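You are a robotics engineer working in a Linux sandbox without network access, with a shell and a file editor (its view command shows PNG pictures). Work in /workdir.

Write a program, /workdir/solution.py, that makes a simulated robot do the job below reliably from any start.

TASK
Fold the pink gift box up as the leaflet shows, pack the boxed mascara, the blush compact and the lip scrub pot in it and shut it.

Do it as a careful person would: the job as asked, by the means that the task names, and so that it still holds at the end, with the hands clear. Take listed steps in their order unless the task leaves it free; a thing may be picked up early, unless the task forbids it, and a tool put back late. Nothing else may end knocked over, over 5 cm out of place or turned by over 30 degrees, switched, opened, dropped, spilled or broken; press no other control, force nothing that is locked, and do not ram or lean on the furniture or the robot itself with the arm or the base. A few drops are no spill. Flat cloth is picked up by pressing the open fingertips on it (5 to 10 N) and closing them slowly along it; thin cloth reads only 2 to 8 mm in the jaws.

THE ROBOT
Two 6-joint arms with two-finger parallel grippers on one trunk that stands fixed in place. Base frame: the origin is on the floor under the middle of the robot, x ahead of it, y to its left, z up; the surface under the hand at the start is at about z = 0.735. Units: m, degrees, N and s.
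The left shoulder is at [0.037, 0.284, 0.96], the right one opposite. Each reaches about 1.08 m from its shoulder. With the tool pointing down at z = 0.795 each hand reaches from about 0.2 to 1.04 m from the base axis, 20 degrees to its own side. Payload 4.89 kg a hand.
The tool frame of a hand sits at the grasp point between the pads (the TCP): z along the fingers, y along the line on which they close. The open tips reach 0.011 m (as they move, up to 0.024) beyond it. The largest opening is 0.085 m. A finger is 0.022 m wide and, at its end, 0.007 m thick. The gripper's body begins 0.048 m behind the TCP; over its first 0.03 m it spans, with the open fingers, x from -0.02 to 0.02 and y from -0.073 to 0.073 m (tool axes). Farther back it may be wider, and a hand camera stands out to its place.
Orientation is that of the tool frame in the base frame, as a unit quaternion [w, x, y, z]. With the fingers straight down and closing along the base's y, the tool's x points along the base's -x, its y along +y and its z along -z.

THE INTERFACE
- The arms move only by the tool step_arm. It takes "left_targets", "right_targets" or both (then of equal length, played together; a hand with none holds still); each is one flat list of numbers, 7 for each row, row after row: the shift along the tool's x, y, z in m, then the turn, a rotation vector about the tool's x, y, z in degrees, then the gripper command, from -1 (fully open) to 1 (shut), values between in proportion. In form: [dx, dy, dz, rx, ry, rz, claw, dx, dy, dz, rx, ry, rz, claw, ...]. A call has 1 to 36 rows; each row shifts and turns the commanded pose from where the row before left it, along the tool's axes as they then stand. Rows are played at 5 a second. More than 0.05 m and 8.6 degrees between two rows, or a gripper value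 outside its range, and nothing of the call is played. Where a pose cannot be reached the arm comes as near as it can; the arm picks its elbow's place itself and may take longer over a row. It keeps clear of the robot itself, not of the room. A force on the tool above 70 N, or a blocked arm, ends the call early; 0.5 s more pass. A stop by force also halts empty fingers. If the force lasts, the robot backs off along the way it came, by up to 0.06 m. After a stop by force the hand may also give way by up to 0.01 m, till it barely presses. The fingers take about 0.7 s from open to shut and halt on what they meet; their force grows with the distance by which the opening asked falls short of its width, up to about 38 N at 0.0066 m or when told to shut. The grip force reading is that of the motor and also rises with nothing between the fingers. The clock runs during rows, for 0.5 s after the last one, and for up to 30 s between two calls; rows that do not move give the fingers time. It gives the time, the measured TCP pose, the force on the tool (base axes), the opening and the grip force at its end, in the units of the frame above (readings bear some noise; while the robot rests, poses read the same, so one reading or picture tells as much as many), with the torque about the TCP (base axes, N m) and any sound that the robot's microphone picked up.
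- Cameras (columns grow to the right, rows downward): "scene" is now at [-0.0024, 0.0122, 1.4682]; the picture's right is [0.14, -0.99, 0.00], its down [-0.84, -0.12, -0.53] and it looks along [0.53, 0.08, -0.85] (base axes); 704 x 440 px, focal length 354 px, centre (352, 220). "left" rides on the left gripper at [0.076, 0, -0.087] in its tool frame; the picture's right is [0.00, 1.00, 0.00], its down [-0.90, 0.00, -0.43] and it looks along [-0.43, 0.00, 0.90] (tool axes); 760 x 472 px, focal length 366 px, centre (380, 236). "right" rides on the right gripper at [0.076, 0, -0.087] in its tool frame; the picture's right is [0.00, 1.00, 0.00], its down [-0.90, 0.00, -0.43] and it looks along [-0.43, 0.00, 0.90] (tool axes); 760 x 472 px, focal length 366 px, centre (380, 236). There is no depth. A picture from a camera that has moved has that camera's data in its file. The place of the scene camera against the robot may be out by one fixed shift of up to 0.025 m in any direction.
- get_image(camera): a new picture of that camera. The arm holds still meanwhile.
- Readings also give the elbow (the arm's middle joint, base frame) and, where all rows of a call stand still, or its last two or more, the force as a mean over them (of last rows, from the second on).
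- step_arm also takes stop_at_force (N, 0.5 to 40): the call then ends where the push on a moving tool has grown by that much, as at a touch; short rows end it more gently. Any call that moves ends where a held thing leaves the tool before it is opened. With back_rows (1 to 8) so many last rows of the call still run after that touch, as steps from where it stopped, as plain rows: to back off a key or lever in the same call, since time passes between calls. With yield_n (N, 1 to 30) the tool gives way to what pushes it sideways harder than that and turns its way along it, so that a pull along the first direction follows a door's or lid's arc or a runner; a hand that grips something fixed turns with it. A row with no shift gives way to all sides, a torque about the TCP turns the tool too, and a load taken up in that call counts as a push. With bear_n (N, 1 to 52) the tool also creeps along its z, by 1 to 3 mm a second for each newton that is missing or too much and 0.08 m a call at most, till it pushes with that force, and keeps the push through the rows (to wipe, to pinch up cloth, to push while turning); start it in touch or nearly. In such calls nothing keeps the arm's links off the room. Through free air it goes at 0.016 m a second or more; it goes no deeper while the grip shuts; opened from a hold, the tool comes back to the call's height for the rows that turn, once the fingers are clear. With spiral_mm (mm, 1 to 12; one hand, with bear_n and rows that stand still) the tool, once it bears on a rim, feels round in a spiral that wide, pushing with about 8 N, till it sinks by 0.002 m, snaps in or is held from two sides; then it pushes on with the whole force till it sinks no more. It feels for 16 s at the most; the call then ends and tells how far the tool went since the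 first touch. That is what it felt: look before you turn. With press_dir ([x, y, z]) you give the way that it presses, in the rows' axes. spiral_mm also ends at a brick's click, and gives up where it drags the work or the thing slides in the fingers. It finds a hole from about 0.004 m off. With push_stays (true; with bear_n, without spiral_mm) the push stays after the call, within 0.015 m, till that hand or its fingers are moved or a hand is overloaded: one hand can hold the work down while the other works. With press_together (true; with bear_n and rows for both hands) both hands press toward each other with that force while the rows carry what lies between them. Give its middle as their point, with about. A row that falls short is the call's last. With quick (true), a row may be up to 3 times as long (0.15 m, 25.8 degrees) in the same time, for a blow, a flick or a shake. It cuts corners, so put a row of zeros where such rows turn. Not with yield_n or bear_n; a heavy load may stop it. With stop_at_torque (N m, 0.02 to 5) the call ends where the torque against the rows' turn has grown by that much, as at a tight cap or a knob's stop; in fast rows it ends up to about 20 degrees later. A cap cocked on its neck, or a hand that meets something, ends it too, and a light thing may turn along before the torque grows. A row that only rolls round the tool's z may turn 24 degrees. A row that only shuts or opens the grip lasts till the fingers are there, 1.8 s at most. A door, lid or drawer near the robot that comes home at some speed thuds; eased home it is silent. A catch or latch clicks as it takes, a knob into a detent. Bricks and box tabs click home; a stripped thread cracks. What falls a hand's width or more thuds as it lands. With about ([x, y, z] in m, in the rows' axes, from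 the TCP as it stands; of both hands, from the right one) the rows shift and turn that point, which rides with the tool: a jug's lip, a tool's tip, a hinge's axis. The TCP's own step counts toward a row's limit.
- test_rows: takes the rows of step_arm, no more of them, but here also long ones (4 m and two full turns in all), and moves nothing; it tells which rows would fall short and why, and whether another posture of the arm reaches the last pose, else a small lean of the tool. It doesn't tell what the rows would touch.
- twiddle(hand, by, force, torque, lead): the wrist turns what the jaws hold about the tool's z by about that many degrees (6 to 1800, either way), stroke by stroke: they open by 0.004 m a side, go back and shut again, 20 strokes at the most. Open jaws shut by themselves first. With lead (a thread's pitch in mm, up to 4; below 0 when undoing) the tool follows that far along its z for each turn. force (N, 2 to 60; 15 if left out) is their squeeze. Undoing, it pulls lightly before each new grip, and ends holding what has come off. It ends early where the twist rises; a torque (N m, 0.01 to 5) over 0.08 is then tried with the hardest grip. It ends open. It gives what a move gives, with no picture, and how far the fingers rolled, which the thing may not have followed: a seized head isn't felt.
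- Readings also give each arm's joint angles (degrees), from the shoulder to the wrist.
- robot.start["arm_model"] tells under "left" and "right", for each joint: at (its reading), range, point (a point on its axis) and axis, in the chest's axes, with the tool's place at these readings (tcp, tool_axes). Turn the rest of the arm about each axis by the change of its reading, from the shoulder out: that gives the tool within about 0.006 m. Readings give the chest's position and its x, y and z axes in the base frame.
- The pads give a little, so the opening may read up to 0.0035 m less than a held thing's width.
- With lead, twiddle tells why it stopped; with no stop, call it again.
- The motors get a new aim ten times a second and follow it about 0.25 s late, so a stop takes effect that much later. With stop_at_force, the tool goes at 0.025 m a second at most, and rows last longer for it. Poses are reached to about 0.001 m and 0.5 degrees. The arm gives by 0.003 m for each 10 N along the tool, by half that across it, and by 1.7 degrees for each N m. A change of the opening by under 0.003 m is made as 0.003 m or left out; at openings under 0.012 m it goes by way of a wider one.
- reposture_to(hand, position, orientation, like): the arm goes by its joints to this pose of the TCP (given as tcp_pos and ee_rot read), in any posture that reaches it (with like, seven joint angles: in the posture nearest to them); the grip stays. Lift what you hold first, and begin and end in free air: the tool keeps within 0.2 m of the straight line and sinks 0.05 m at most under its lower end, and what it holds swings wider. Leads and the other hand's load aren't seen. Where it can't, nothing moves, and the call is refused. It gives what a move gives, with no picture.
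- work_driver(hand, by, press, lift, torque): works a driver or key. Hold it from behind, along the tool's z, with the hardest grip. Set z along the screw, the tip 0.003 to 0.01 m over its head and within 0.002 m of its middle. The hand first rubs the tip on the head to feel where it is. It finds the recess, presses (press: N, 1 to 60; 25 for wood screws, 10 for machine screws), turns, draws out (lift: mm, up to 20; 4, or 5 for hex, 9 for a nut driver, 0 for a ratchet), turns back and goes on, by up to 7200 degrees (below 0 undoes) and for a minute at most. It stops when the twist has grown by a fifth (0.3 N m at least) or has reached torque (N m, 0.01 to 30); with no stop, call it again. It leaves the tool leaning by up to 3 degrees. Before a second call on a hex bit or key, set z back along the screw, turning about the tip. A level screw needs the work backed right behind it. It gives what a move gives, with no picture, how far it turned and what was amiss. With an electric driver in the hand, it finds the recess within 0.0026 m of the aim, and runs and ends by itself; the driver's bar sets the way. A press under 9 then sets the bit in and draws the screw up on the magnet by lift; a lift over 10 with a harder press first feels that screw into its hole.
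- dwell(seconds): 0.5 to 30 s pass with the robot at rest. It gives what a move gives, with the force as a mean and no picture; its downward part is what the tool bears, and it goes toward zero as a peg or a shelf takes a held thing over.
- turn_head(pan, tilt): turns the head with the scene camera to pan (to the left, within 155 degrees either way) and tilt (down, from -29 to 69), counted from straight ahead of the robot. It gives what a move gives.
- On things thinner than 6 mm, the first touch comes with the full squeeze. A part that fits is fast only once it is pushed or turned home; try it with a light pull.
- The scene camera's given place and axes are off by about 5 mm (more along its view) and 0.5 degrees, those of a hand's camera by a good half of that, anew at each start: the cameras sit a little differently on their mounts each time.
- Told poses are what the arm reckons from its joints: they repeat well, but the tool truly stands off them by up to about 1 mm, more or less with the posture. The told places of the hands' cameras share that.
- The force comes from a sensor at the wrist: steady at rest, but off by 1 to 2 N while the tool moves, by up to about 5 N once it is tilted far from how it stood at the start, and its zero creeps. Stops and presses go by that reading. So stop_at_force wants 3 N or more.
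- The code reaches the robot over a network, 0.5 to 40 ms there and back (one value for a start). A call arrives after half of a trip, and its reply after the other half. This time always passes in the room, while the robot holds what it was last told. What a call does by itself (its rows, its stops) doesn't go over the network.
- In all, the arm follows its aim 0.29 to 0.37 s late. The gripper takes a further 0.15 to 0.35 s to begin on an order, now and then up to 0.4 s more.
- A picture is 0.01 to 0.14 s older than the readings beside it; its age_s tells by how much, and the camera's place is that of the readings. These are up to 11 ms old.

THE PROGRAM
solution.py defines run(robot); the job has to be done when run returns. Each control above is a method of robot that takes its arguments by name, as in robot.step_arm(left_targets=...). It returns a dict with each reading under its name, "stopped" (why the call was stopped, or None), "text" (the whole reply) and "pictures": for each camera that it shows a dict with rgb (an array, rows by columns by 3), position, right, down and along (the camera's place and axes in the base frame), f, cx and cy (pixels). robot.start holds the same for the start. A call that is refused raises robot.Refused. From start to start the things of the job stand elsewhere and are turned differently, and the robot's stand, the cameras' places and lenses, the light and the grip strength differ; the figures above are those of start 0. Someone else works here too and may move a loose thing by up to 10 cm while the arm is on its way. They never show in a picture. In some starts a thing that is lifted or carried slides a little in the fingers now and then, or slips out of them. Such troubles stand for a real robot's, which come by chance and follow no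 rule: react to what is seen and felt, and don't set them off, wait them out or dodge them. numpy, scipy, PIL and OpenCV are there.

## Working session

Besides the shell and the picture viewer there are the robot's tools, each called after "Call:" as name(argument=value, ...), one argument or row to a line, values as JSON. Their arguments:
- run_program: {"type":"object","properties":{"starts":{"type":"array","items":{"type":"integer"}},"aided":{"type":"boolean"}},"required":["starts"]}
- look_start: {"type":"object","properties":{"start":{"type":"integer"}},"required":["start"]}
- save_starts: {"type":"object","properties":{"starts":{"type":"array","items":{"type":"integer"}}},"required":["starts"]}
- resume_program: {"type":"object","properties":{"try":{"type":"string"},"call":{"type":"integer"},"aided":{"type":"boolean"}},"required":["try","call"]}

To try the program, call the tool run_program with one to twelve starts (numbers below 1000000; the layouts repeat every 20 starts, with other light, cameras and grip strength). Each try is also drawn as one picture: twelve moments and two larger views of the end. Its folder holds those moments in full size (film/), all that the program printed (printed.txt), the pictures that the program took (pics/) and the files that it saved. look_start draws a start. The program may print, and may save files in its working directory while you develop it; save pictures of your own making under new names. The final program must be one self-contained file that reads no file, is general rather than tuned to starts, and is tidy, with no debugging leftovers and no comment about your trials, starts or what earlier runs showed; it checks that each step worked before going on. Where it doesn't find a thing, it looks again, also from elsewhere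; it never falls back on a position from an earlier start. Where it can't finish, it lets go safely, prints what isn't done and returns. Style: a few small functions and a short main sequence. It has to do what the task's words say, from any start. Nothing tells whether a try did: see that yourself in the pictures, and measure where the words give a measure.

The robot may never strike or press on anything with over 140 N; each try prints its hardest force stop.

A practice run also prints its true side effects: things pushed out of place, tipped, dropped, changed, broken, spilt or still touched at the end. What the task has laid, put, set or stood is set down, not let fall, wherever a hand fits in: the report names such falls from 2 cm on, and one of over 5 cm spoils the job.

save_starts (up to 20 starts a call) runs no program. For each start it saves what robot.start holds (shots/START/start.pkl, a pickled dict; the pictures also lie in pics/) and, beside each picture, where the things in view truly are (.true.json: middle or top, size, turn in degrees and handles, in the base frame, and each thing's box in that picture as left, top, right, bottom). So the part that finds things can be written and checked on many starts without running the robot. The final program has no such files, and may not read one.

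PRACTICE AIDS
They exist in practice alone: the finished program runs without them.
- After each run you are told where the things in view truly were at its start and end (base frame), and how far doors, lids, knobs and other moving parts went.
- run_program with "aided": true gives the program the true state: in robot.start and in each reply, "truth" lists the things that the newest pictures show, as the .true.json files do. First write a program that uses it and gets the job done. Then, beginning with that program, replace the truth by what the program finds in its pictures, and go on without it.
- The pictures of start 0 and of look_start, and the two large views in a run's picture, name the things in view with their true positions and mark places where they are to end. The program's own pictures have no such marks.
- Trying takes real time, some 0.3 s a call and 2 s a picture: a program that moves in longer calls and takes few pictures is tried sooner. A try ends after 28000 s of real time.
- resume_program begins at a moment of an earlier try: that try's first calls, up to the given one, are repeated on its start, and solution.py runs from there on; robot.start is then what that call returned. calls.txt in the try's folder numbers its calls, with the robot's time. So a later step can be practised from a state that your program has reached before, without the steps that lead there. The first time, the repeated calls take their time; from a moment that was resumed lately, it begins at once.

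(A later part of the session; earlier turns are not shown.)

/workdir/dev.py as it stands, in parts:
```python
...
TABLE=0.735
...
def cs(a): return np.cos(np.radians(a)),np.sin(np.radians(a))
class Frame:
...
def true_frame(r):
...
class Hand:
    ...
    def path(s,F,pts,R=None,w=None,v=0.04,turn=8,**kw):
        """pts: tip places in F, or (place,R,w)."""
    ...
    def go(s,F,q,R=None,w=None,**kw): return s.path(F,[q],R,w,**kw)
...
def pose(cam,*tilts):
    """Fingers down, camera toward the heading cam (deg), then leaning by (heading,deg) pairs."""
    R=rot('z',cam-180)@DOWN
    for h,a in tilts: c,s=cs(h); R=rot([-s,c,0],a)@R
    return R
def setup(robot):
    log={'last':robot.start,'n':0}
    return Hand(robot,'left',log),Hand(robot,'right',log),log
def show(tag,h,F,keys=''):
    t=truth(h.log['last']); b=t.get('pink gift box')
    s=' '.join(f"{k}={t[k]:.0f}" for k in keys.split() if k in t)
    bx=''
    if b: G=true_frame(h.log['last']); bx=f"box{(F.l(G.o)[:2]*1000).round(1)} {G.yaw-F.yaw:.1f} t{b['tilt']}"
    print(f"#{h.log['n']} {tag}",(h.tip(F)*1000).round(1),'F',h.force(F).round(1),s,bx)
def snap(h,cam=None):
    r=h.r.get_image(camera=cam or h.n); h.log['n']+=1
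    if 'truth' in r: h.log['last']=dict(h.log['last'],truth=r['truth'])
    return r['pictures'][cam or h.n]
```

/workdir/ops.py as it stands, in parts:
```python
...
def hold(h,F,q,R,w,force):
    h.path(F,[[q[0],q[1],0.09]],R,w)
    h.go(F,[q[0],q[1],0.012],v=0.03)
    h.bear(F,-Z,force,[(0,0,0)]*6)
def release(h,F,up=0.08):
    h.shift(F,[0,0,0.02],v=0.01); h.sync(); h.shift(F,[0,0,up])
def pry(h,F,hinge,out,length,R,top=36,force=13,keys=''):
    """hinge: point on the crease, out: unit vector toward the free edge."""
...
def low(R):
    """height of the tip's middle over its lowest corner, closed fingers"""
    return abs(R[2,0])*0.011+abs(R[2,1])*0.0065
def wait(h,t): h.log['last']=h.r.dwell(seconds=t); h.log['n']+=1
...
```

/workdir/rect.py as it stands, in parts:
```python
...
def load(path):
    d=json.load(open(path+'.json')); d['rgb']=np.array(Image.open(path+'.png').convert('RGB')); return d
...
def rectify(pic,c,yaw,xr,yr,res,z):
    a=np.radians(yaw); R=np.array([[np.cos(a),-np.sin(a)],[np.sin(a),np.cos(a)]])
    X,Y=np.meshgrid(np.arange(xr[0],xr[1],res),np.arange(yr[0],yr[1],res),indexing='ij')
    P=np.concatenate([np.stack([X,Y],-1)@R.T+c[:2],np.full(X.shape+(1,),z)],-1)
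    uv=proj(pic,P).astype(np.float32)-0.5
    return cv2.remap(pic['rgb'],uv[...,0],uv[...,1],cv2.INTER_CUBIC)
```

View /workdir/start0/pics/000_scene.png

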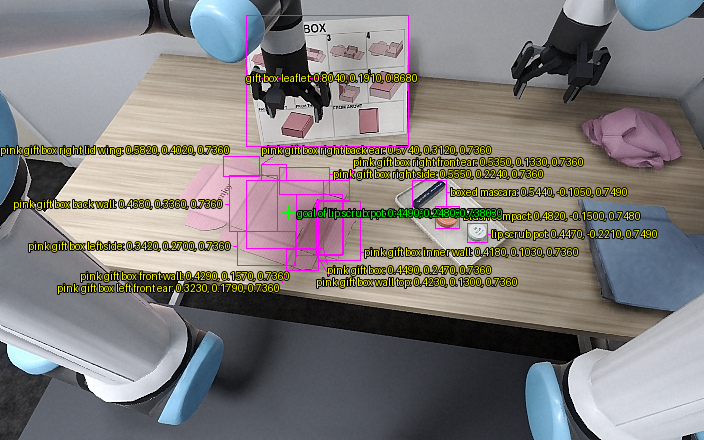

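```bash
cd /workdir; ls v runs runs/015_start19 runs/015_start19/*; cat runs/015_start19/printed.txt | tail -50; cat shots/19/pics/000_scene.true.json 2>/dev/null | head -c 5000
```

```text
runs/015_start19/calls.txt
runs/015_start19/film.png
runs/015_start19/printed.txt
runs/015_start19/solution.py

runs:
002_start0
003_start19
004_start19
005_start19
006_start19
007_start19
008_start19
009_start19
010_start19
011_start19
012_start19
013_start19
014_start19
015_start19

runs/015_start19:
calls.txt
film
film.png
pics
printed.txt
solution.py

runs/015_start19/film:
00_0s.png
01_12s.png
02_24s.png
03_45s.png
04_57s.png
05_71s.png
06_82s.png
07_101s.png
08_120s.png
09_135s.png
10_159s.png
11_175s.png

runs/015_start19/pics:
000_left.json
000_left.png
000_right.json
000_right.png
000_scene.json
000_scene.png
005_left.json
005_left.png
044_right.json
044_right.png
064_left.json
064_left.png
080_right.json
080_right.png

v:
a.png
b.png
r0.png
r1.png
r2.png
r3.png
scenes0.png
scenes1.png
scenes2.png
#4 hold [ 1.1 19.6  4.2] F [-2.4 -3.5 25.3]  box[0.5 0.1] 0.1 t0
#7 touch [-144.5   10.5    4.7] F [ 0.7  0.8 -0.3] LS=0 box[ 0.2 -0. ] -0.1 t0
#9 bear [-136.4   10.2    4.6] F [-11.8   1.1   4.5] LS=-0 box[0.7 0. ] -0.1 t0
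#10 up [-134.6    9.8   12.9] F [-11.    1.4  -0.8] LS=10 box[1.9 0. ] 0.2 t0
#11 up [-130.    10.2   23.1] F [-10.7   1.3  -0.1] LS=22 box[2.2 0.2] 0.2 t0
#12 up [-124.3   10.4   32.7] F [-10.9   0.2   3.2] LS=35 box[2.5 0.1] 0.2 t0
#13 up [-116.    10.2   41.8] F [-10.1  -0.7   7.3] LS=50 box[2.7 0.1] 0.3 t0
#14 off [-137.5   10.5   39.9] F [ 1.4  1.1 -1.5] LS=21 box[2.9 0.1] 0.2 t0
#16 146 [-68.8 -29.7  25.6] F [-3.6  1.6  5. ] LS=136 box[ 0.1 -0.1] 0.0 t0
#18 rel [-115.2  -30.    89.9] F [ 1.5  0.6 -0.7] LS=81 box[ 0.2 -0.2] -0.0 t0
#21 touch [144.3  11.    4.8] F [ 1.3  0.8 -0.9] RS=0 box[-0.  -0.1] -0.0 t0
#23 bear [138.3  10.7   4.9] F [ 9.1  0.7 -0.7] RS=0 box[-0.  -0.1] -0.0 t0
#24 up [136.5  11.   15.1] F [12.6  0.6 -1.6] RS=12 box[-0.3 -0.1] -0.1 t0
#25 up [131.7  10.6  24.5] F [11.4  1.1 -0.1] RS=25 box[-0.6 -0.3] -0.2 t0
#26 up [125.7  10.9  34.6] F [12.6 -0.   3.1] RS=39 box[-0.6 -0.3] -0.2 t0
#27 up [117.3  10.7  42.7] F [10.   0.8  5.1] RS=53 box[-0.8 -0.2] -0.1 t0
#28 off [138.2  11.1  38.4] F [ 1.1  1.1 -0.5] RS=23 box[-0.8 -0.2] -0.1 t0
#30 146 [ 68.3 -29.6  26.8] F [6.8 1.8 3.6] RS=136 box[0.1 0. ] -0.0 t0
#32 rel [114.  -30.4  91.1] F [ 1.1  0.7 -1.4] RS=81 box[ 0.2 -0.1] -0.1 t0
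#35 155 [ 65.3 -43.8  32.2] F [ 18.6 -25.1  14. ] RS=114 RFE=27 box[-17.2  21.3] 0.4 t3
#37 rel [ 45.8 -64.4  94.4] F [ 1.6  0.8 -1.7] RS=81 RFE=11 box[-22.1  15.4] -9.0 t0
#39 155 [-57.2 -34.6  24.3] F [ 1.   1.  -1.3] LS=75 LFE=-1 box[-21.5  15.3] -9.1 t0
#41 rel [-45.2 -63.9  93.5] F [ 0.4  0.  -0.6] LS=75 LFE=-1 box[-21.1  15.2] -9.2 t0
  ! left stopped in row 3 (left hand): the held thing left the tool; the commanded pose is now the measured one
#50 155 [57.1 35.2 24.3] F [0.5 0.8 0.8] RS=75 RBE=148 box[-1.7 -1.5] 1.2 t0
#52 rel [45.5 64.6 94.4] F [ 0.3  0.7 -0.2] RS=74 RBE=87 box[-1.5 -1.4] 1.2 t0
  > left ["left hand out of reach, approached as far as the arm can: row 8 (row 8: the arm would meet the robot's body; short by 0.003 m and 0.0 degrees)"]
#54 155 [-58.   34.9  74. ] F [0.5 1.3 0.4] LS=75 LBE=-1 box[-1.2 -1.3] 1.2 t0
#56 rel [-46.1  63.8 143.5] F [-0.1 -0.2  0. ] LS=75 LBE=-1 box[-1.1 -1.3] 1.2 t0
#60 end [ -0.5 -99.4 120.6] F [ 1.2  1.  -0.9] LS=75 RS=74 LFE=-1 RFE=11 LBE=-1 RBE=87 box[-1.1 -1.3] 1.2 t0
{"time_s": 0.0, "things": [{"name": "pink gift box", "centre": [0.432, 0.113, 0.736], "size": [0.168, 0.133, 0.003], "yaw": 10.0, "tilt": 0, "foot_top_z": [0.735, 0.738], "box": [298, 211, 348, 267]}, {"name": "boxed mascara", "centre": [0.445, -0.16, 0.749], "size": [0.104, 0.02, 0.02], "yaw": 102.0, "tilt": 0, "foot_top_z": [0.739, 0.759], "box": [398, 228, 436, 242]}, {"name": "pink gift box inside", "top": [0.431, 0.114, 0.738], "size": [0.141, 0.096], "yaw": 10.0}, {"name": "blush compact", "centre": [0.522, -0.163, 0.748], "size": [0.054, 0.054, 0.019], "yaw": 85.0, "tilt": 0, "foot_top_z": [0.739, 0.758], "box": [407, 204, 425, 222]}, {"name": "lip scrub pot", "centre": [0.593, -0.129, 0.749], "size": [0.041, 0.041, 0.021], "yaw": 106.0, "tilt": 0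, "foot_top_z": [0.739, 0.76], "box": [397, 187, 410, 201]}, {"name": "gift box leaflet", "centre": [0.724, 0.186, 0.868], "size": [0.42, 0.193, 0.265], "yaw": -92.0, "tilt": 0, "foot_top_z": [0.735, 1.0], "box": [227, 79, 375, 188]}, {"name": "pink gift box right back ear", "centre": [0.522, 0.221, 0.736], "handles": [[0.514, 0.241, 0.736]], "moves": "turns", "axis": [0.98, 0.18, 0.0], "pivot": [0.528, 0.194, 0.736], "now": 0.0, "shut_open": [90.0, 0.0], "box": [280, 204, 299, 218]}, {"name": "pink gift box right side", "centre": [0.539, 0.132, 0.736], "moves": "turns", "axis": [0.18, -0.98, 0.0], "pivot": [0.514, 0.128, 0.736], "now": -0.0, "shut_open": [90.0, 0.0], "box": [298, 199, 340, 216]}, {"name": "pink gift box back wall", "centre": [0.415, 0.202, 0.736], "moves": "turns", "axis": [0.98, 0.18, 0.0], "pivot": [0.42, 0.178, 0.736], "now": -0.0, "shut_open": [90.0, 0.0], "box": [281, 216, 299, 269]}, {"name": "pink gift box right lid wing", "centre": [0.496, 0.308, 0.736], "handles": [[0.508, 0.321, 0.736]], "moves": "turns", "axis": [0.18, -0.98, 0.0], "pivot": [0.478, 0.301, 0.736], "now": 0.0, "shut_open": [90.0, 0.0], "box": [242, 210, 279, 223]}, {"name": "spares tray", "centre": [0.523, -0.151, 0.743], "size": [0.16, 0.25, 0.016], "yaw": 97.0, "tilt": 0, "foot_top_z": [0.735, 0.751], "box": [381, 179, 447, 253]}, {"name": "pink gift box lid", "centre": [0.4, 0.287, 0.736], "moves": "turns", "axis": [0.98, 0.18, 0.0], "pivot": [0.411, 0.226, 0.736], "now": -0.0, "shut_open": [90.0, 0.0], "box": [235, 219, 281, 274]}, {"name": "pink gift box right front ear", "centre": [0.555, 0.041, 0.736], "handles": [[0.555, 0.018, 0.736]], "moves": "turns", "axis": [-0.98, -0.18, 0.0], "pivot": [0.551, 0.07, 0.736], "now": -0.0, "shut_open": [90.0, 0.0], "box": [338, 198,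 359, 211]}, {"name": "pink gift box front wall", "centre": [0.448, 0.023, 0.736], "moves": "turns", "axis": [-0.98, -0.18, 0.0], "pivot": [0.444, 0.047, 0.736], "now": -0.0, "shut_open": [90.0, 0.0], "box": [341, 209, 366, 261]}, {"name": "pink gift box wall top", "centre": [0.453, -0.005, 0.736], "moves": "turns", "axis": [-0.98, -0.18, 0.0], "pivot": [0.453, -0.001, 0.736], "now": -0.0, "shut_open": [90.0, 0.0], "box": [357, 210, 368, 258]}, {"name": "pink gift box inner wall", "centre": [0.458, -0.032, 0.736], "handles": [[0.461, -0.047, 0.736]], "moves": "turns", "axis": [-0.98, -0.18, 0.0], "pivot": [0.454, -0.008, 0.736], "now": 0.0, "shut_open": [90.0, 0.0], "box": [359, 209, 384, 258]}]}
```

View /workdir/runs/015_start19/film.png

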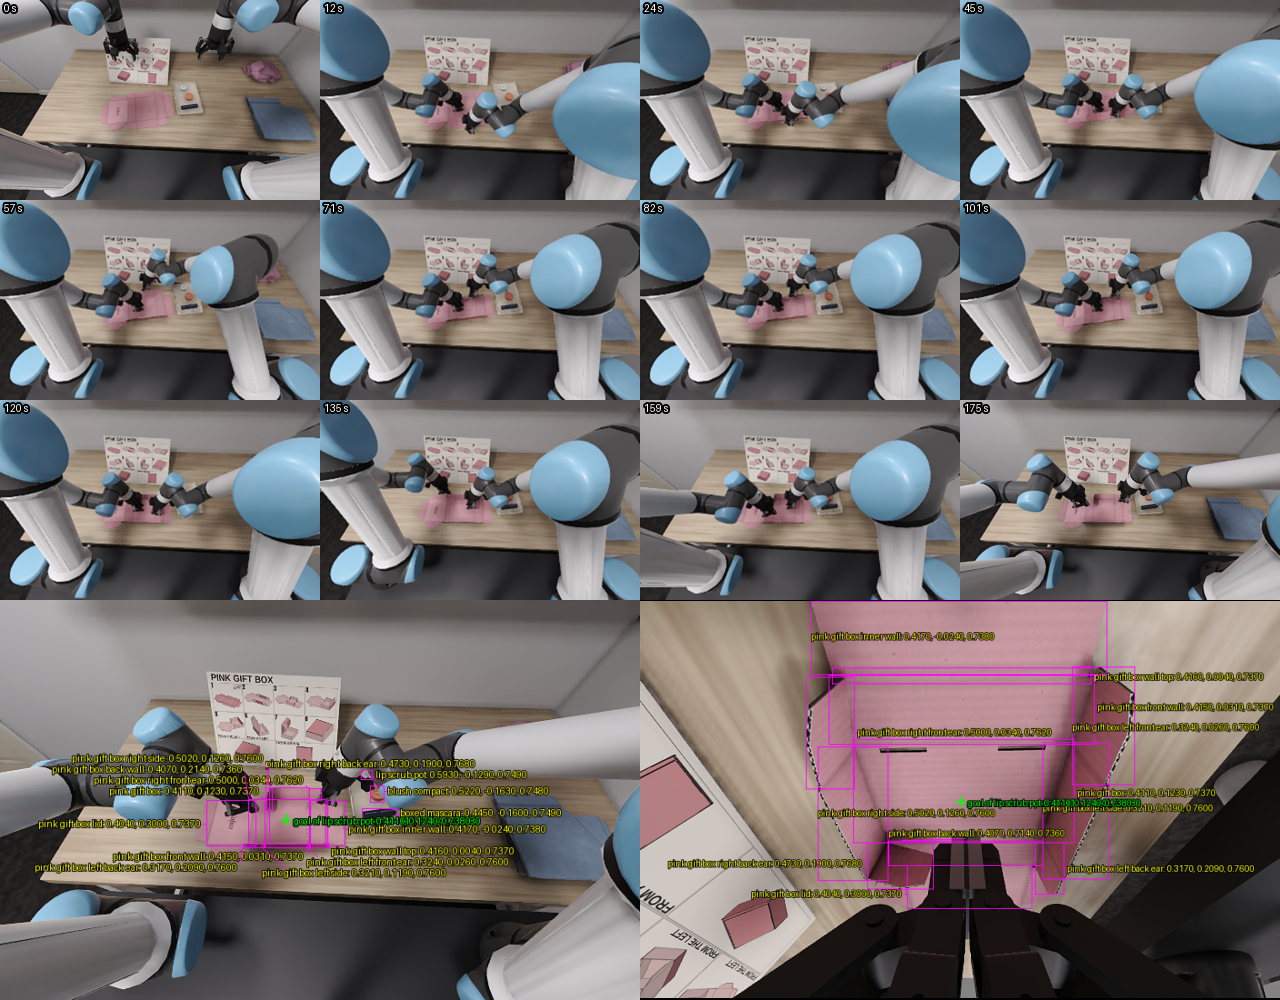

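```bash
cd /workdir; ls runs/002_start0/pics | head -60; cat runs/015_start19/calls.txt | cut -c1-150 | head -90
```

```text
000_left.json
000_left.png
000_right.json
000_right.png
000_scene.json
000_scene.png
003_left.json
003_left.png
005_left.json
005_left.png
008_left.json
008_left.png
010_left.json
010_left.png
012_left.json
012_left.png
016_left.json
016_left.png
018_left.json
018_left.png
021_left.json
021_left.png
023_left.json
023_left.png
1 2.9 s step_arm
2 4.1 s step_arm
3 7.0 s step_arm
4 7.0 s get_image
5 11.1 s step_arm
6 12.3 s step_arm
7 15.7 s step_arm
8 17.3 s step_arm
9 18.5 s step_arm
10 19.9 s step_arm
11 21.3 s step_arm
12 22.7 s step_arm
13 24.1 s step_arm
14 25.8 s step_arm
15 28.2 s step_arm
16 34.0 s step_arm
17 44.5 s dwell
18 47.1 s step_arm
19 49.1 s step_arm
20 50.4 s step_arm
21 53.7 s step_arm
22 55.3 s step_arm
23 56.5 s step_arm
24 57.9 s step_arm
25 59.4 s step_arm
26 60.8 s step_arm
27 62.2 s step_arm
28 63.8 s step_arm
29 65.4 s step_arm
30 71.2 s step_arm
31 81.7 s dwell
32 84.3 s step_arm
33 84.3 s get_image
34 86.2 s step_arm
35 92.5 s step_arm
36 101.0 s dwell
37 103.8 s step_arm
38 106.4 s step_arm
39 111.8 s step_arm
40 120.3 s dwell
41 123.7 s step_arm
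42 124.9 s step_arm
43 125.9 s step_arm
44 126.9 s step_arm
45 129.4 s step_arm
46 130.6 s step_arm
47 132.4 s step_arm
48 132.4 s get_image
49 134.6 s step_arm
50 140.0 s step_arm
51 148.6 s dwell
52 151.2 s step_arm
53 153.4 s step_arm
54 158.8 s step_arm
55 167.3 s dwell
56 170.8 s step_arm
57 172.1 s step_arm
58 173.1 s step_arm
59 174.5 s step_arm
60 174.5 s get_image
```

```bash
cd /workdir; cat >> ops.py <<'EOF'
def reach(R,n):
    """how far the closed fingertip stands out from its middle along n"""
    return abs(n@R[:,0])*0.011+abs(n@R[:,1])*0.0065
def ear(h,F,sx,sy,keys,end=152,z=0.009,r=0.044,lean=25,cam=180,t=8,verbose=True):
    def at(a,gap=0.0,up=0):
        c,s=cs(a); along=np.array([-sx*s,sy*c,0]); n=np.array([sx*c,sy*s,0])
        R=pose(cam,(90*sy,lean),(0,sx*14*c))
        return (np.array([sx*0.084,sy*0.0633,0])+along*r+n*(0.0015+reach(R,n)+gap)+Z*(z+up+low(R)),R,0)
    h.path(F,[at(0,0.016,0.07),at(0,0.016)],v=0.025)
    for a0,a1 in ((0,30),(30,90),(90,end)):
        h.path(F,[at(a) for a in np.linspace(a0,a1,6)],v=0.008)
        if verbose: show(a1,h,F,keys)
    wait(h,t)
    h.path(F,[at(a) for a in (end-20,end-40,end-60,end-80)]+[at(end-80,0.004,0.07)],v=0.015); show('rel',h,F,keys)
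EOF
cat > solution.py <<'EOF'
import sys; sys.path.insert(0,'/workdir')
from ops import *
def run(robot):
    L,R,log=setup(robot); snap(R); F=true_frame(log['last'])
    A='LS RS LFE RFE LBE RBE FW BW'
    show('start',R,F,A)
    R.go(F,[0.1,-0.1,0.11],pose(180,(-90,25)),0)
    ear(R,F,1,-1,'RS RFE FW LS'); F=true_frame(log['last']); ear(R,F,-1,-1,'LS LFE FW RS')
    snap(R); show('end',R,F,A); wait(R,20); show('end',R,F,A)
EOF
```

```text
(no output)
```

Call:
resume_program(
  try="015_start19",
  call=32,
  aided=true,
)

```text
start 19: the program ran to its end; ended at 150 s after 16 calls; force stops 0; side effects: gift is still touched; picture: runs/016_start19/film.png
truly, at the start (base frame, m): pink gift box middle [0.432, 0.113, 0.736], turned 10.0 degrees; boxed mascara middle [0.445, -0.16, 0.749], turned 102.0 degrees; pink gift box inside top [0.431, 0.114, 0.738], turned 10.0 degrees; blush compact middle [0.522, -0.163, 0.748], turned 85.0 degrees; lip scrub pot middle [0.593, -0.129, 0.749], turned 106.0 degrees; gift box leaflet middle [0.724, 0.186, 0.868], turned -92.0 degrees; pink gift box right back ear middle [0.522, 0.221, 0.736], turned to 0.0 degrees (shut 90.0, open 0.0); pink gift box right side middle [0.539, 0.132, 0.736], turned to -0.0 degrees (shut 90.0, open 0.0); pink gift box back wall middle [0.415, 0.202, 0.736], turned to -0.0 degrees (shut 90.0, open 0.0); pink gift box right lid wing middle [0.496, 0.308, 0.736], turned to 0.0 degrees (shut 90.0, open 0.0); spares tray middle [0.523, -0.151, 0.743], turned 97.0 degrees; pink gift box lid middle [0.4, 0.287, 0.736], turned to -0.0 degrees (shut 90.0, open 0.0); pink gift box right front ear middle [0.555, 0.041, 0.736], turned to -0.0 degrees (shut 90.0, open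 0.0); pink gift box front wall middle [0.448, 0.023, 0.736], turned to -0.0 degrees (shut 90.0, open 0.0); pink gift box wall top middle [0.453, -0.005, 0.736], turned to -0.0 degrees (shut 90.0, open 0.0); pink gift box inner wall middle [0.458, -0.032, 0.736], turned to 0.0 degrees (shut 90.0, open 0.0)
truly, at the end (base frame, m): pink gift box middle [0.435, 0.113, 0.736], turned 10.0 degrees; boxed mascara middle [0.445, -0.16, 0.749], turned 102.0 degrees; pink gift box inside top [0.434, 0.114, 0.738], turned 10.0 degrees; blush compact middle [0.522, -0.163, 0.748], turned 85.0 degrees; lip scrub pot middle [0.593, -0.129, 0.749], turned 106.0 degrees; pink gift box back wall middle [0.418, 0.202, 0.737], turned to 0.0 degrees (shut 90.0, open 0.0); pink gift box left front ear middle [0.385, 0.038, 0.768], turned to 87.4 degrees (shut 90.0, open 0.0); pink gift box left side middle [0.346, 0.096, 0.76], turned to 75.4 degrees (shut 90.0, open 0.0); pink gift box right side middle [0.524, 0.129, 0.76], turned to 75.2 degrees (shut 90.0, open 0.0); pink gift box left back ear middle [0.329, 0.186, 0.76], turned to -1.0 degrees (shut 90.0, open 0.0); pink gift box right back ear middle [0.508, 0.218, 0.76], turned to -1.0 degrees (shut 90.0, open 0.0); pink gift box front wall middle [0.451, 0.023, 0.737], turned to 0.0 degrees (shut 90.0, open 0.0); pink gift box right front ear middle [0.508, 0.06, 0.768], turned to 86.2 degrees (shut 90.0, open 0.0); pink gift box wall top middle [0.456, -0.005, 0.737], turned to -0.0 degrees (shut 90.0, open 0.0); pink gift box inner wall middle [0.461, -0.032, 0.737], turned to -0.0 degrees (shut 90.0, open 0.0); pink gift box lid middle [0.403, 0.287, 0.737], turned to -0.1 degrees (shut 90.0, open 0.0)
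truly, parts that move: pink gift box right back ear turns from 90 (shut) to 0 (open) degrees: 0 at the start, -3.9 to 0 on the way, -1 at the end; pink gift box right side turns from 90 (shut) to 0 (open) degrees: -0 at the start, -0 to 136.4 on the way, 75.2 at the end; pink gift box back wall turns from 90 (shut) to 0 (open) degrees: -0 at the start, -0 to 0.1 on the way, 0 at the end; pink gift box right lid wing turns from 90 (shut) to 0 (open) degrees: 0 at the start, 0 to 0 on the way, 0 at the end; pink gift box lid turns from 90 (shut) to 0 (open) degrees: -0 at the start, -0.1 to -0 on the way, -0.1 at the end; pink gift box right front ear turns from 90 (shut) to 0 (open) degrees: -0 at the start, -3.9 to 146 on the way, 86.2 at the end; pink gift box front wall turns from 90 (shut) to 0 (open) degrees: -0 at the start, -0 to 0.1 on the way, 0 at the end; pink gift box wall top turns from 90 (shut) to 0 (open) degrees: -0 at the start, -0 to -0 on the way, -0 at the end
#1 start [114.  -29.8  91.3] F [ 1.1  0.7 -1.4] LS=81 RS=81 LFE=-1 RFE=-1 LBE=-1 RBE=-1 FW=0 BW=0 box[0. 0.] 0.0 t0
#4 30 [  73.8 -108.7   13.6] F [ 3.3  1.7 -2.8] RS=83 RFE=31 FW=0 LS=81 box[-0.  -0.1] -0.0 t0
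#5 90 [ 39.3 -71.1  12.3] F [ 1.6 -0.4 -1. ] RS=83 RFE=91 FW=0 LS=81 box[-0.  -0.1] -0.0 t0
#6 152 [ 50.8 -30.9  14.1] F [-0.3 -0.1 -1.1] RS=75 RFE=146 FW=0 LS=81 box[-0.  -0.1] -0.0 t0
#8 rel [ 46.7 -90.6  82.6] F [ 1.9  1.3 -1.3] RS=75 RFE=86 FW=0 LS=81 box[-0.  -0.1] -0.0 t0
#10 30 [ -73.8 -108.7   14.2] F [ 0.2 -0.4 -0.6] LS=83 LFE=30 FW=0 RS=75 box[0. 0.] 0.0 t0
#11 90 [-40.8 -71.2  11.6] F [ 1.2  0.2 -1.1] LS=84 LFE=91 FW=0 RS=75 box[0. 0.] 0.0 t0
#12 152 [-52.  -31.5  14. ] F [ 1.9  1.7 -1.7] LS=76 LFE=148 FW=0 RS=75 box[0. 0.] 0.0 t0
#14 rel [-47.1 -90.7  82.6] F [ 2.   0.3 -1.3] LS=75 LFE=87 FW=0 RS=75 box[0. 0.] 0.0 t0
#15 end [-47.1 -90.7  82.6] F [ 2.   0.3 -1.3] LS=75 RS=75 LFE=87 RFE=86 LBE=-1 RBE=-1 FW=0 BW=0 box[0. 0.] 0.0 t0
#16 end [-47.1 -90.6  82.4] F [ 1.8  0.2 -1.3] LS=75 RS=75 LFE=87 RFE=86 LBE=-1 RBE=-1 FW=0 BW=0 box[0. 0.] 0.0 t0
```

```bash
cd /workdir; cat >> ops.py <<'EOF'
def chain(phi,psi,d):
    """point on the inner wall's outer face and that face's normal"""
    e=lambda a: np.array([0,-cs(a)[0],cs(a)[1]])
    n=-e(phi+psi+90)
    return np.array([0,-0.0666,0.0015])+0.049*e(phi)+0.007*e(phi+psi/2)+d*e(phi+psi)+0.0015*n,n
def roll_pose(phi,psi,lean,w=None,d=0.034,cam=180):
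    R=pose(cam,(-90,lean)); c,n=chain(phi,psi,d); e=np.array([0,cs(lean)[0],cs(lean)[1]])
    A=c+n*abs(n@e)*0.00325
    if w is None:
        m=np.array([0,-cs(phi)[1],-cs(phi)[0]])
        w=((A-np.array([0,-0.0666,0.0015]))@m-0.0015)/(e@m)-0.00325
    return (A-e*(0.00325+w/2),R,w)
EOF
python -c "
from ops import *
for k in [(0,30,25,0),(25,50,30,0),(50,75,35,0.03),(70,90,35,None),(80,100,30,None),(90,115,20,None),(90,135,12,None),(90,150,8,None),(90,170,2,None),(90,180,0,None)]:
    p,R,w=roll_pose(*k); print(k,p,round(w,4), p-np.array([0,cs(k[2])[0],cs(k[2])[1]])*w/2)
"
cat > solution.py <<'EOF'
import sys; sys.path.insert(0,'/workdir')
from ops import *
def run(robot):
    L,R,log=setup(robot); snap(R); F=true_frame(log['last'])
    A='LS RS LFE RFE LBE RBE FW WT IW BW'
    L.w=0.03; release(L,F); L.go(F,[0,0.12,0.1],pose(180,(90,25)),0)
    hold(R,F,[0,-0.02],pose(180,(-90,28)),0,20); snap(L,'scene'); F=true_frame(log['last'])
    ear(L,F,1,1,'RS RBE',t=0.5,verbose=False); F=true_frame(log['last']); ear(L,F,-1,1,'LS LBE',t=0.5,verbose=False)
    release(R,F); R.go(F,[0,-0.15,0.1],pose(180))
    hold(L,F,[0,0.035],pose(180,(90,30)),0,35); snap(R,'scene'); F=true_frame(log['last']); show('held',L,F,A)
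    pry(R,F,[0,-0.119,0],[0,-1,0],0.052,pose(180),top=48,keys='FW WT IW')
EOF
```

```text
(0, 30, 25, 0) [ 0.     -0.1568  0.0153] 0 [ 0.     -0.1568  0.0153]
(25, 50, 30, 0) [ 0.     -0.1316  0.0576] 0 [ 0.     -0.1316  0.0576]
(50, 75, 35, 0.03) [ 0.     -0.096   0.0649] 0.03 [ 0.     -0.1083  0.0563]
(70, 90, 35, None) [ 0.     -0.0677  0.0548] 0.0386 [ 0.     -0.0836  0.0437]
(80, 100, 30, None) [ 0.     -0.0569  0.0466] 0.0403 [ 0.     -0.0743  0.0365]
(90, 115, 20, None) [ 0.     -0.0497  0.0355] 0.0391 [ 0.     -0.0681  0.0288]
(90, 135, 12, None) [ 0.     -0.0522  0.0281] 0.0325 [ 0.     -0.0681  0.0247]
(90, 150, 8, None) [ 0.     -0.0551  0.0228] 0.0262 [ 0.     -0.0681  0.021 ]
(90, 170, 2, None) [ 0.     -0.0602  0.0181] 0.0158 [ 0.     -0.0681  0.0178]
(90, 180, 0, None) [ 0.     -0.0631  0.0165] 0.01 [ 0.     -0.0681  0.0165]
```

Call:
resume_program(
  try="016_start19",
  call=46,
  aided=true,
)

```text
start 19: the program ran to its end; ended at 190 s after 39 calls; force stops 0; side effects: gift right back ear is still touched; picture: runs/017_start19/film.png
truly, at the start (base frame, m): pink gift box middle [0.432, 0.113, 0.736], turned 10.0 degrees; boxed mascara middle [0.445, -0.16, 0.749], turned 102.0 degrees; pink gift box inside top [0.431, 0.114, 0.738], turned 10.0 degrees; blush compact middle [0.522, -0.163, 0.748], turned 85.0 degrees; lip scrub pot middle [0.593, -0.129, 0.749], turned 106.0 degrees; gift box leaflet middle [0.724, 0.186, 0.868], turned -92.0 degrees; pink gift box right back ear middle [0.522, 0.221, 0.736], turned to 0.0 degrees (shut 90.0, open 0.0); pink gift box right side middle [0.539, 0.132, 0.736], turned to -0.0 degrees (shut 90.0, open 0.0); pink gift box back wall middle [0.415, 0.202, 0.736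], turned to -0.0 degrees (shut 90.0, open 0.0); pink gift box right lid wing middle [0.496, 0.308, 0.736], turned to 0.0 degrees (shut 90.0, open 0.0); spares tray middle [0.523, -0.151, 0.743], turned 97.0 degrees; pink gift box lid middle [0.4, 0.287, 0.736], turned to -0.0 degrees (shut 90.0, open 0.0); pink gift box right front ear middle [0.555, 0.041, 0.736], turned to -0.0 degrees (shut 90.0, open 0.0); pink gift box front wall middle [0.448, 0.023, 0.736], turned to -0.0 degrees (shut 90.0, open 0.0); pink gift box wall top middle [0.453, -0.005, 0.736], turned to -0.0 degrees (shut 90.0, open 0.0); pink gift box inner wall middle [0.458, -0.032, 0.736], turned to 0.0 degrees (shut 90.0, open 0.0)
truly, at the end (base frame, m): pink gift box middle [0.444, 0.112, 0.736], turned 10.0 degrees; boxed mascara middle [0.445, -0.16, 0.749], turned 102.0 degrees; pink gift box inside top [0.444, 0.114, 0.738], turned 10.0 degrees; blush compact middle [0.522, -0.163, 0.748], turned 85.0 degrees; lip scrub pot middle [0.593, -0.129, 0.749], turned 106.0 degrees; pink gift box right back ear middle [0.49, 0.191, 0.763], turned to 76.9 degrees (shut 90.0, open 0.0); pink gift box wall top middle [0.465, -0.005, 0.737], turned to -0.0 degrees (shut 90.0, open 0.0); pink gift box front wall middle [0.46, 0.022, 0.737], turned to 0.0 degrees (shut 90.0, open 0.0); pink gift box inner wall middle [0.47, -0.032, 0.737], turned to -0.0 degrees (shut 90.0, open 0.0); pink gift box right side middle [0.528, 0.127, 0.761], turned to 85.3 degrees (shut 90.0, open 0.0); pink gift box left front ear middle [0.394, 0.038, 0.768], turned to 87.3 degrees (shut 90.0, open 0.0); pink gift box back wall middle [0.428, 0.202, 0.737], turned to 0.0 degrees (shut 90.0, open 0.0); pink gift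 box right front ear middle [0.511, 0.058, 0.763], turned to 86.2 degrees (shut 90.0, open 0.0); pink gift box left side middle [0.355, 0.096, 0.76], turned to 75.4 degrees (shut 90.0, open 0.0); pink gift box left back ear middle [0.339, 0.186, 0.76], turned to -1.0 degrees (shut 90.0, open 0.0); pink gift box lid middle [0.413, 0.287, 0.736], turned to -0.0 degrees (shut 90.0, open 0.0)
truly, parts that move: pink gift box right back ear turns from 90 (shut) to 0 (open) degrees: 0 at the start, -1.1 to 146.2 on the way, 76.9 at the end; pink gift box right side turns from 90 (shut) to 0 (open) degrees: -0 at the start, -0 to 85.5 on the way, 85.3 at the end; pink gift box back wall turns from 90 (shut) to 0 (open) degrees: -0 at the start, -0 to -0 on the way, 0 at the end; pink gift box right lid wing turns from 90 (shut) to 0 (open) degrees: 0 at the start, 0 to 0 on the way, 0 at the end; pink gift box lid turns from 90 (shut) to 0 (open) degrees: -0 at the start, -0.1 to -0 on the way, -0 at the end; pink gift box right front ear turns from 90 (shut) to 0 (open) degrees: -0 at the start, -1 to 146 on the way, 86.2 at the end; pink gift box front wall turns from 90 (shut) to 0 (open) degrees: -0 at the start, -0 to -0 on the way, 0 at the end; pink gift box wall top turns from 90 (shut) to 0 (open) degrees: -0 at the start, -0 to -0 on the way, -0 at the end
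  ! left stopped in row 3 (left hand): the held thing left the tool; the commanded pose is now the measured one
#14 rel [46.2 90.7 82.9] F [ 1.   0.8 -0.7] RS=75 RBE=78 box[ 0.3 -0.1] 0.0 t0
  > left ["left hand out of reach, approached as far as the arm can: row 6 (row 6: the arm would meet the robot's body; short by 0.024 m and 3.0 degrees)"]
#20 rel [  6.1  86.1 145.6] F [0.7 0.3 0.4] LS=75 LBE=-1 box[0. 0.] 0.0 t0
#27 held [43.1 30.5 36.6] F [-0.1  0.5  0. ] LS=75 RS=75 LFE=87 RFE=86 LBE=-1 RBE=78 FW=0 WT=-0 IW=-0 BW=-0 box[0. 0.] 0.0 t0
#30 touch [  -0.  -182.2   10.4] F [0.5 0.  0.3] FW=0 WT=-0 IW=-0 box[ 8.3 -1.6] -0.1 t0
#32 bear [  -0.6 -168.6    9.5] F [ 0.2 -0.4 -0.2] FW=0 WT=-0 IW=-0 box[ 9.  -1.7] -0.1 t0
#33 bear [  -0.1 -158.7   10. ] F [ 0.9 -0.2 -0.8] FW=0 WT=-0 IW=-0 box[ 9.  -1.7] -0.1 t0
#34 bear [   0.1 -149.     9.7] F [ 0.6 -0.4 -0.4] FW=0 WT=-0 IW=-0 box[ 9.  -1.7] -0.1 t0
#35 up [  -0.2 -134.8   19.5] F [ 0.4 -0.3  0.1] FW=0 WT=-0 IW=-0 box[ 9.1 -1.6] -0.2 t0
#36 up [  -0.1 -118.7   26.5] F [ 0.6 -0.1 -0.8] FW=0 WT=-0 IW=-0 box[ 9.2 -1.7] -0.1 t0
#37 up [  -0.4 -101.6   29.7] F [0.6 0.1 0.6] FW=0 WT=-0 IW=-0 box[ 9.3 -1.7] -0.2 t0
#38 up [  0.1 -83.4  29.1] F [ 0.2 -0.2 -0.2] FW=0 WT=-0 IW=-0 box[ 9.3 -1.7] -0.2 t0
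#39 off [  -0.2 -108.5   29.3] F [ 0.4  0.  -0.7] FW=0 WT=-0 IW=-0 box[ 9.4 -1.7] -0.1 t0
```

```bash
cd /workdir; python -c "
import pickle,numpy as np
s=pickle.load(open('shots/19/start.pkl','rb'))
print(s['arm_model']['left'])
print([k for k in s])
"
cat > solution.py <<'EOF'
import sys; sys.path.insert(0,'/workdir')
from ops import *
def run(robot):
    L,R,log=setup(robot); F=Frame((0,0),0)
    first=True
    for h,sg in((L,1),):
      for name,Rq in (('down',pose(180)),('lean+y25',pose(180,(90,25))),('lean+y25-x14',pose(180,(90,25),(0,-14))),('cam+y lean22',pose(90,(90,22))),('cam+x lean+y25-x14',pose(0,(90,25),(0,-14))),('lean-y25-x14',pose(180,(-90,25),(0,-14))),('lean-y45',pose(180,(-90,45)))):
        out=[]
        for y in (-0.1,0,0.1,0.2,0.3,0.4,0.5):
            p=np.array([0.52,y,TABLE+0.01])-Rq[:,2]*0.0235
            rows=[[*(h.R.T@(p-h.p)),*np.degrees(Rot.from_matrix(h.R.T@Rq).as_rotvec()),-1]]+[[*(Rq.T@[-0.01,0,0]),0,0,0,-1]]*32
            r=robot.test_rows(**{h.n+'_targets':[float(x) for q in rows for x in q]})
            if first: print({k:v for k,v in r.items()}); first=False
            m=re.search(r'rows? (\d+)',r['text'])
            out.append(f"{y}:{0.52-0.01*(int(m.group(1))-2):.2f}" if m else f"{y}:ok")
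        print(name,out)
EOF
```

```text
{'at': [10.45, 2.34, 0.0, 101.8, 104.15, 89.92, 10.51], 'range': [[-170.0, 170.0], [-95.0, 112.0], [0.0, 0.0], [2.0, 164.0], [-66.0, 273.0], [-170.0, 170.0], [-175.0, 175.0]], 'point': [[0.06, 0.42, 0.0], [0.035, 0.2843, 0.0], [0.035, 0.2843, 0.0], [0.0758, 0.41, 0.4246], [0.4496, 0.341, 0.3289], [0.4266, 0.2161, 0.3289], [0.5249, 0.1978, 0.2289]], 'axis': [[0.0, 0.0, -1.0], [0.1814, 0.9834, 0.0], [0.0, 0.0, 0.0], [0.1814, 0.9834, 0.0], [-0.1814, -0.9834, 0.0], [0.9834, -0.1814, 0.0002], [0.0, 0.0014, 1.0]], 'slides': [False, False, False, False, False, False, False], 'tcp': [0.5249, 0.1976, 0.0869], 'tool_axes': [[-1.0, -0.0009, 0.0], [-0.0009, 1.0, -0.0014], [0.0, -0.0014, -1.0]]}
['stopped', 'text', 'clock', 'left_tcp_pos', 'left_ee_rot', 'left_contact_force', 'left_moment', 'left_gripper_width', 'left_grasp_force', 'left_joint angles', 'left_elbow', 'right_tcp_pos', 'right_ee_rot', 'right_contact_force', 'right_moment', 'right_gripper_width', 'right_grasp_force', 'right_joint angles', 'right_elbow', 'chest position', 'chest axes', 'head pan, tilt', 'pictures', 'arm_model']
```

Call:
run_program(
  starts=[19],
  aided=true,
)

```text
start 19: the program ran to its end; ended at 1 s after 49 calls; force stops 0; side effects: none; picture: runs/018_start19/film.png
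truly, at the start (base frame, m): pink gift box middle [0.432, 0.113, 0.736], turned 10.0 degrees; boxed mascara middle [0.445, -0.16, 0.749], turned 102.0 degrees; pink gift box inside top [0.431, 0.114, 0.738], turned 10.0 degrees; blush compact middle [0.522, -0.163, 0.748], turned 85.0 degrees; lip scrub pot middle [0.593, -0.129, 0.749], turned 106.0 degrees; gift box leaflet middle [0.724, 0.186, 0.868], turned -92.0 degrees; pink gift box right back ear middle [0.522, 0.221, 0.736], turned to 0.0 degrees (shut 90.0, open 0.0); pink gift box right side middle [0.539, 0.132, 0.736], turned to -0.0 degrees (shut 90.0, open 0.0); pink gift box back wall middle [0.415, 0.202, 0.736], turned to -0.0 degrees (shut 90.0, open 0.0); pink gift box right lid wing middle [0.496, 0.308, 0.736], turned to 0.0 degrees (shut 90.0, open 0.0); spares tray middle [0.523, -0.151, 0.743], turned 97.0 degrees; pink gift box lid middle [0.4, 0.287, 0.736], turned to -0.0 degrees (shut 90.0, open 0.0); pink gift box right front ear middle [0.555, 0.041, 0.736], turned to -0.0 degrees (shut 90.0, open 0.0); pink gift box front wall middle [0.448, 0.023, 0.736], turned to -0.0 degrees (shut 90.0, open 0.0); pink gift box wall top middle [0.453, -0.005, 0.736], turned to -0.0 degrees (shut 90.0, open 0.0); pink gift box inner wall middle [0.458, -0.032, 0.736], turned to 0.0 degrees (shut 90.0, open 0.0)
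truly, at the end (base frame, m): pink gift box middle [0.432, 0.113, 0.736], turned 10.0 degrees; boxed mascara middle [0.445, -0.16, 0.749], turned 102.0 degrees; pink gift box inside top [0.431, 0.114, 0.738], turned 10.0 degrees; blush compact middle [0.522, -0.163, 0.748], turned 85.0 degrees; lip scrub pot middle [0.593, -0.129, 0.749], turned 106.0 degrees; gift box leaflet middle [0.724, 0.186, 0.868], turned -92.0 degrees; pink gift box right back ear middle [0.522, 0.221, 0.736], turned to 0.0 degrees (shut 90.0, open 0.0); pink gift box right side middle [0.539, 0.132, 0.736], turned to -0.0 degrees (shut 90.0, open 0.0); pink gift box back wall middle [0.415, 0.202, 0.736], turned to -0.0 degrees (shut 90.0, open 0.0); pink gift box right lid wing middle [0.496, 0.308, 0.736], turned to 0.0 degrees (shut 90.0, open 0.0); spares tray middle [0.523, -0.151, 0.743], turned 97.0 degrees; pink gift box lid middle [0.4, 0.287, 0.736], turned to -0.0 degrees (shut 90.0, open 0.0); pink gift box right front ear middle [0.555, 0.041, 0.736], turned to -0.0 degrees (shut 90.0, open 0.0); pink gift box front wall middle [0.448, 0.023, 0.736], turned to -0.0 degrees (shut 90.0, open 0.0); pink gift box wall top middle [0.453, -0.005, 0.736], turned to -0.0 degrees (shut 90.0, open 0.0); pink gift box inner wall middle [0.458, -0.032, 0.736], turned to 0.0 degrees (shut 90.0, open 0.0)
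truly, parts that move: pink gift box right back ear turns from 90 (shut) to 0 (open) degrees: 0 at the start, 0 to 0 on the way, 0 at the end; pink gift box right side turns from 90 (shut) to 0 (open) degrees: -0 at the start, -0 to -0 on the way, -0 at the end; pink gift box back wall turns from 90 (shut) to 0 (open) degrees: -0 at the start, -0 to -0 on the way, -0 at the end; pink gift box right lid wing turns from 90 (shut) to 0 (open) degrees: 0 at the start, 0 to 0 on the way, 0 at the end; pink gift box lid turns from 90 (shut) to 0 (open) degrees: -0 at the start, -0 to -0 on the way, -0 at the end; pink gift box right front ear turns from 90 (shut) to 0 (open) degrees: -0 at the start, -0 to -0 on the way, -0 at the end; pink gift box front wall turns from 90 (shut) to 0 (open) degrees: -0 at the start, -0 to -0 on the way, -0 at the end; pink gift box wall top turns from 90 (shut) to 0 (open) degrees: -0 at the start, -0 to -0 on the way, -0 at the end
8, 0.18, 0.0], 'pivot': [0.528, 0.194, 0.736], 'now': 0.0, 'shut_open': [90.0, 0.0]}, {'name': 'pink gift box right side', 'centre': [0.539, 0.132, 0.736], 'moves': 'turns', 'axis': [0.18, -0.98, 0.0], 'pivot': [0.514, 0.128, 0.736], 'now': -0.0, 'shut_open': [90.0, 0.0]}, {'name': 'pink gift box back wall', 'centre': [0.415, 0.202, 0.736], 'moves': 'turns', 'axis': [0.98, 0.18, 0.0], 'pivot': [0.42, 0.178, 0.736], 'now': -0.0, 'shut_open': [90.0, 0.0]}, {'name': 'pink gift box right lid wing', 'centre': [0.496, 0.308, 0.736], 'handles': [[0.508, 0.321, 0.736]], 'moves': 'turns', 'axis': [0.18, -0.98, 0.0], 'pivot': [0.478, 0.301, 0.736], 'now': 0.0, 'shut_open': [90.0, 0.0]}, {'name': 'spares tray', 'centre': [0.523, -0.151, 0.743], 'size': [0.16, 0.25, 0.016], 'yaw': 97.0, 'tilt': 0, 'foot_top_z': [0.735, 0.751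]}, {'name': 'pink gift box lid', 'centre': [0.4, 0.287, 0.736], 'moves': 'turns', 'axis': [0.98, 0.18, 0.0], 'pivot': [0.411, 0.226, 0.736], 'now': -0.0, 'shut_open': [90.0, 0.0]}, {'name': 'pink gift box right front ear', 'centre': [0.555, 0.041, 0.736], 'handles': [[0.555, 0.018, 0.736]], 'moves': 'turns', 'axis': [-0.98, -0.18, 0.0], 'pivot': [0.551, 0.07, 0.736], 'now': -0.0, 'shut_open': [90.0, 0.0]}, {'name': 'pink gift box front wall', 'centre': [0.448, 0.023, 0.736], 'moves': 'turns', 'axis': [-0.98, -0.18, 0.0], 'pivot': [0.444, 0.047, 0.736], 'now': -0.0, 'shut_open': [90.0, 0.0]}, {'name': 'pink gift box wall top', 'centre': [0.453, -0.005, 0.736], 'moves': 'turns', 'axis': [-0.98, -0.18, 0.0], 'pivot': [0.453, -0.001, 0.736], 'now': -0.0, 'shut_open': [90.0, 0.0]}, {'name': 'pink gift box inner wall', 'centre': [0.458, -0.032, 0.736], 'handles': [[0.461, -0.047, 0.736]], 'moves': 'turns', 'axis': [-0.98, -0.18, 0.0], 'pivot': [0.454, -0.008, 0.736], 'now': 0.0, 'shut_open': [90.0, 0.0]}], 'pictures': {}}
down ['-0.1:ok', '0:ok', '0.1:ok', '0.2:0.23', '0.3:0.31', '0.4:0.34', '0.5:0.32']
lean+y25 ['-0.1:ok', '0:ok', '0.1:0.26', '0.2:0.32', '0.3:0.34', '0.4:0.32', '0.5:0.24']
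lean+y25-x14 ['-0.1:ok', '0:ok', '0.1:0.30', '0.2:0.38', '0.3:0.40', '0.4:0.38', '0.5:0.31']
cam+y lean22 ['-0.1:0.24', '0:0.24', '0.1:0.24', '0.2:0.31', '0.3:0.34', '0.4:0.32', '0.5:0.26']
cam+x lean+y25-x14 ['-0.1:0.53', '0:0.53', '0.1:0.53', '0.2:0.38', '0.3:0.40', '0.4:0.38', '0.5:0.31']
lean-y25-x14 ['-0.1:0.21', '0:ok', '0.1:ok', '0.2:ok', '0.3:0.28', '0.4:0.37', '0.5:0.39']
lean-y45 ['-0.1:0.53', '0:0.53', '0.1:ok', '0.2:ok', '0.3:ok', '0.4:0.25', '0.5:0.32']
```

```bash
cd /workdir
cat rect.py; python - <<'EOF'
import json,pickle,numpy as np,cv2
from rect import *
tiles=[]
for s in range(20):
    T={t['name']:t for t in json.load(open(f'shots/{s}/pics/000_scene.true.json'))['things']}
    b=T['pink gift box'];l=T.get('gift box leaflet');t=T['spares tray']
    print(s,'box',b['centre'][:2],b['yaw'],'leaf',l and (l['centre'][:2],l['yaw']),'tray',t['centre'][:2],t['yaw'],'z',b['foot_top_z'][0])
EOF
```

```text
import numpy as np, json, cv2
from PIL import Image
def load(path):
    d=json.load(open(path+'.json')); d['rgb']=np.array(Image.open(path+'.png').convert('RGB')); return d
def proj(pic,P):
    d=np.asarray(P)-pic['position']; z=d@np.array(pic['along'])
    return np.stack([pic['cx']+pic['f']*(d@np.array(pic['right']))/z,pic['cy']+pic['f']*(d@np.array(pic['down']))/z],-1)
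def rectify(pic,c,yaw,xr,yr,res,z):
    a=np.radians(yaw); R=np.array([[np.cos(a),-np.sin(a)],[np.sin(a),np.cos(a)]])
    X,Y=np.meshgrid(np.arange(xr[0],xr[1],res),np.arange(yr[0],yr[1],res),indexing='ij')
    P=np.concatenate([np.stack([X,Y],-1)@R.T+c[:2],np.full(X.shape+(1,),z)],-1)
    uv=proj(pic,P).astype(np.float32)-0.5
    return cv2.remap(pic['rgb'],uv[...,0],uv[...,1],cv2.INTER_CUBIC)Traceback (most recent call last):
  File "<stdin>", line 6, in <module>
KeyError: 'spares tray'
```

```bash
cd /workdir; python - <<'EOF'
import json,pickle,numpy as np,cv2
from rect import *
tiles=[]
for s in range(20):
    T={}
    for c in('left','right','scene'):
        T.update({t['name']:t for t in json.load(open(f'shots/{s}/pics/000_{c}.true.json'))['things']})
    b=T['pink gift box'];l=T.get('gift box leaflet');t=T.get('spares tray')
    print(s,'box',b['centre'][:2],b['yaw'],'leaf',l and (l['centre'][:2],l['yaw']),'tray',t and (t['centre'][:2],t['yaw']),'z',b['foot_top_z'][0],[k for k in T if 'gift' not in k and k not in('spares tray','boxed mascara','blush compact','lip scrub pot')])
    pic=load(f'shots/{s}/pics/000_scene')
    im=rectify(pic,np.array([0,0,0.]),0,(0.1,0.9),(-0.5,0.8),0.004,0.735)[::-1,::-1].copy()
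    for x in (0.3,0.5,0.7): cv2.line(im,(0,int((0.9-x)/0.004)),(8,int((0.9-x)/0.004)),(0,255,0),1)
    cv2.circle(im,(int((0.8-0.42)/0.004),int((0.9-0.06)/0.004)),int(0.29/0.004),(255,255,0),1)
    cv2.putText(im,str(s),(5,15),0,0.5,(255,0,0),2)
    tiles.append(im)
Image.fromarray(np.vstack([np.hstack(tiles[i*4:i*4+4]) for i in range(5)])).save('v/tops.png')
EOF
```

```text
0 box [0.449, 0.247] -12.0 leaf ([0.804, 0.191], -75.0) tray None z 0.735 []
1 box [0.518, 0.07] 4.0 leaf ([0.777, 0.146], -86.0) tray ([0.575, -0.277], -135.0) z 0.735 []
2 box [0.513, 0.132] -1.0 leaf ([0.825, 0.151], -75.0) tray ([0.456, -0.144], 73.0) z 0.735 []
3 box [0.416, -0.017] 12.0 leaf ([0.676, 0.106], -76.0) tray None z 0.735 ['folded shorts']
4 box [0.496, 0.27] 0.0 leaf None tray None z 0.735 []
5 box [0.477, 0.245] 11.0 leaf ([0.791, 0.2], -98.0) tray None z 0.735 []
6 box [0.394, 0.101] -9.0 leaf ([0.706, 0.096], -93.0) tray None z 0.735 ['folded shorts']
7 box [0.433, 0.191] 12.0 leaf ([0.668, 0.203], -84.0) tray None z 0.735 []
8 box [0.478, 0.229] -29.0 leaf ([0.8, 0.155], -90.0) tray ([0.561, -0.151], 12.0) z 0.735 []
9 box [0.463, 0.259] 151.0 leaf ([0.726, 0.099], -91.0) tray ([0.422, -0.207], 164.0) z 0.735 []
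10 box [0.476, 0.203] 20.0 leaf ([0.75, 0.297], -76.0) tray None z 0.735 []
11 box [0.42, 0.099] -2.0 leaf ([0.751, 0.042], -81.0) tray ([0.421, -0.232], -130.0) z 0.735 []
12 box [0.443, 0.194] 20.0 leaf ([0.722, 0.109], -82.0) tray ([0.377, -0.202], 62.0) z 0.735 []
13 box [0.483, 0.084] -1.0 leaf ([0.754, 0.061], -85.0) tray None z 0.735 []
14 box [0.458, 0.189] -13.0 leaf None tray ([0.443, -0.197], -165.0) z 0.735 []
15 box [0.507, 0.179] 33.0 leaf None tray ([0.531, -0.176], -180.0) z 0.735 []
16 box [0.422, 0.222] -18.0 leaf ([0.695, 0.286], -104.0) tray ([0.473, -0.12], 149.0) z 0.735 []
17 box [0.41, 0.139] 17.0 leaf ([0.693, 0.144], -74.0) tray ([0.387, -0.137], -102.0) z 0.735 []
18 box [0.496, 0.207] 5.0 leaf ([0.803, 0.21], -101.0) tray ([0.465, -0.118], 130.0) z 0.735 []
19 box [0.432, 0.113] 10.0 leaf ([0.724, 0.186], -92.0) tray ([0.523, -0.151], 97.0) z 0.735 []
```

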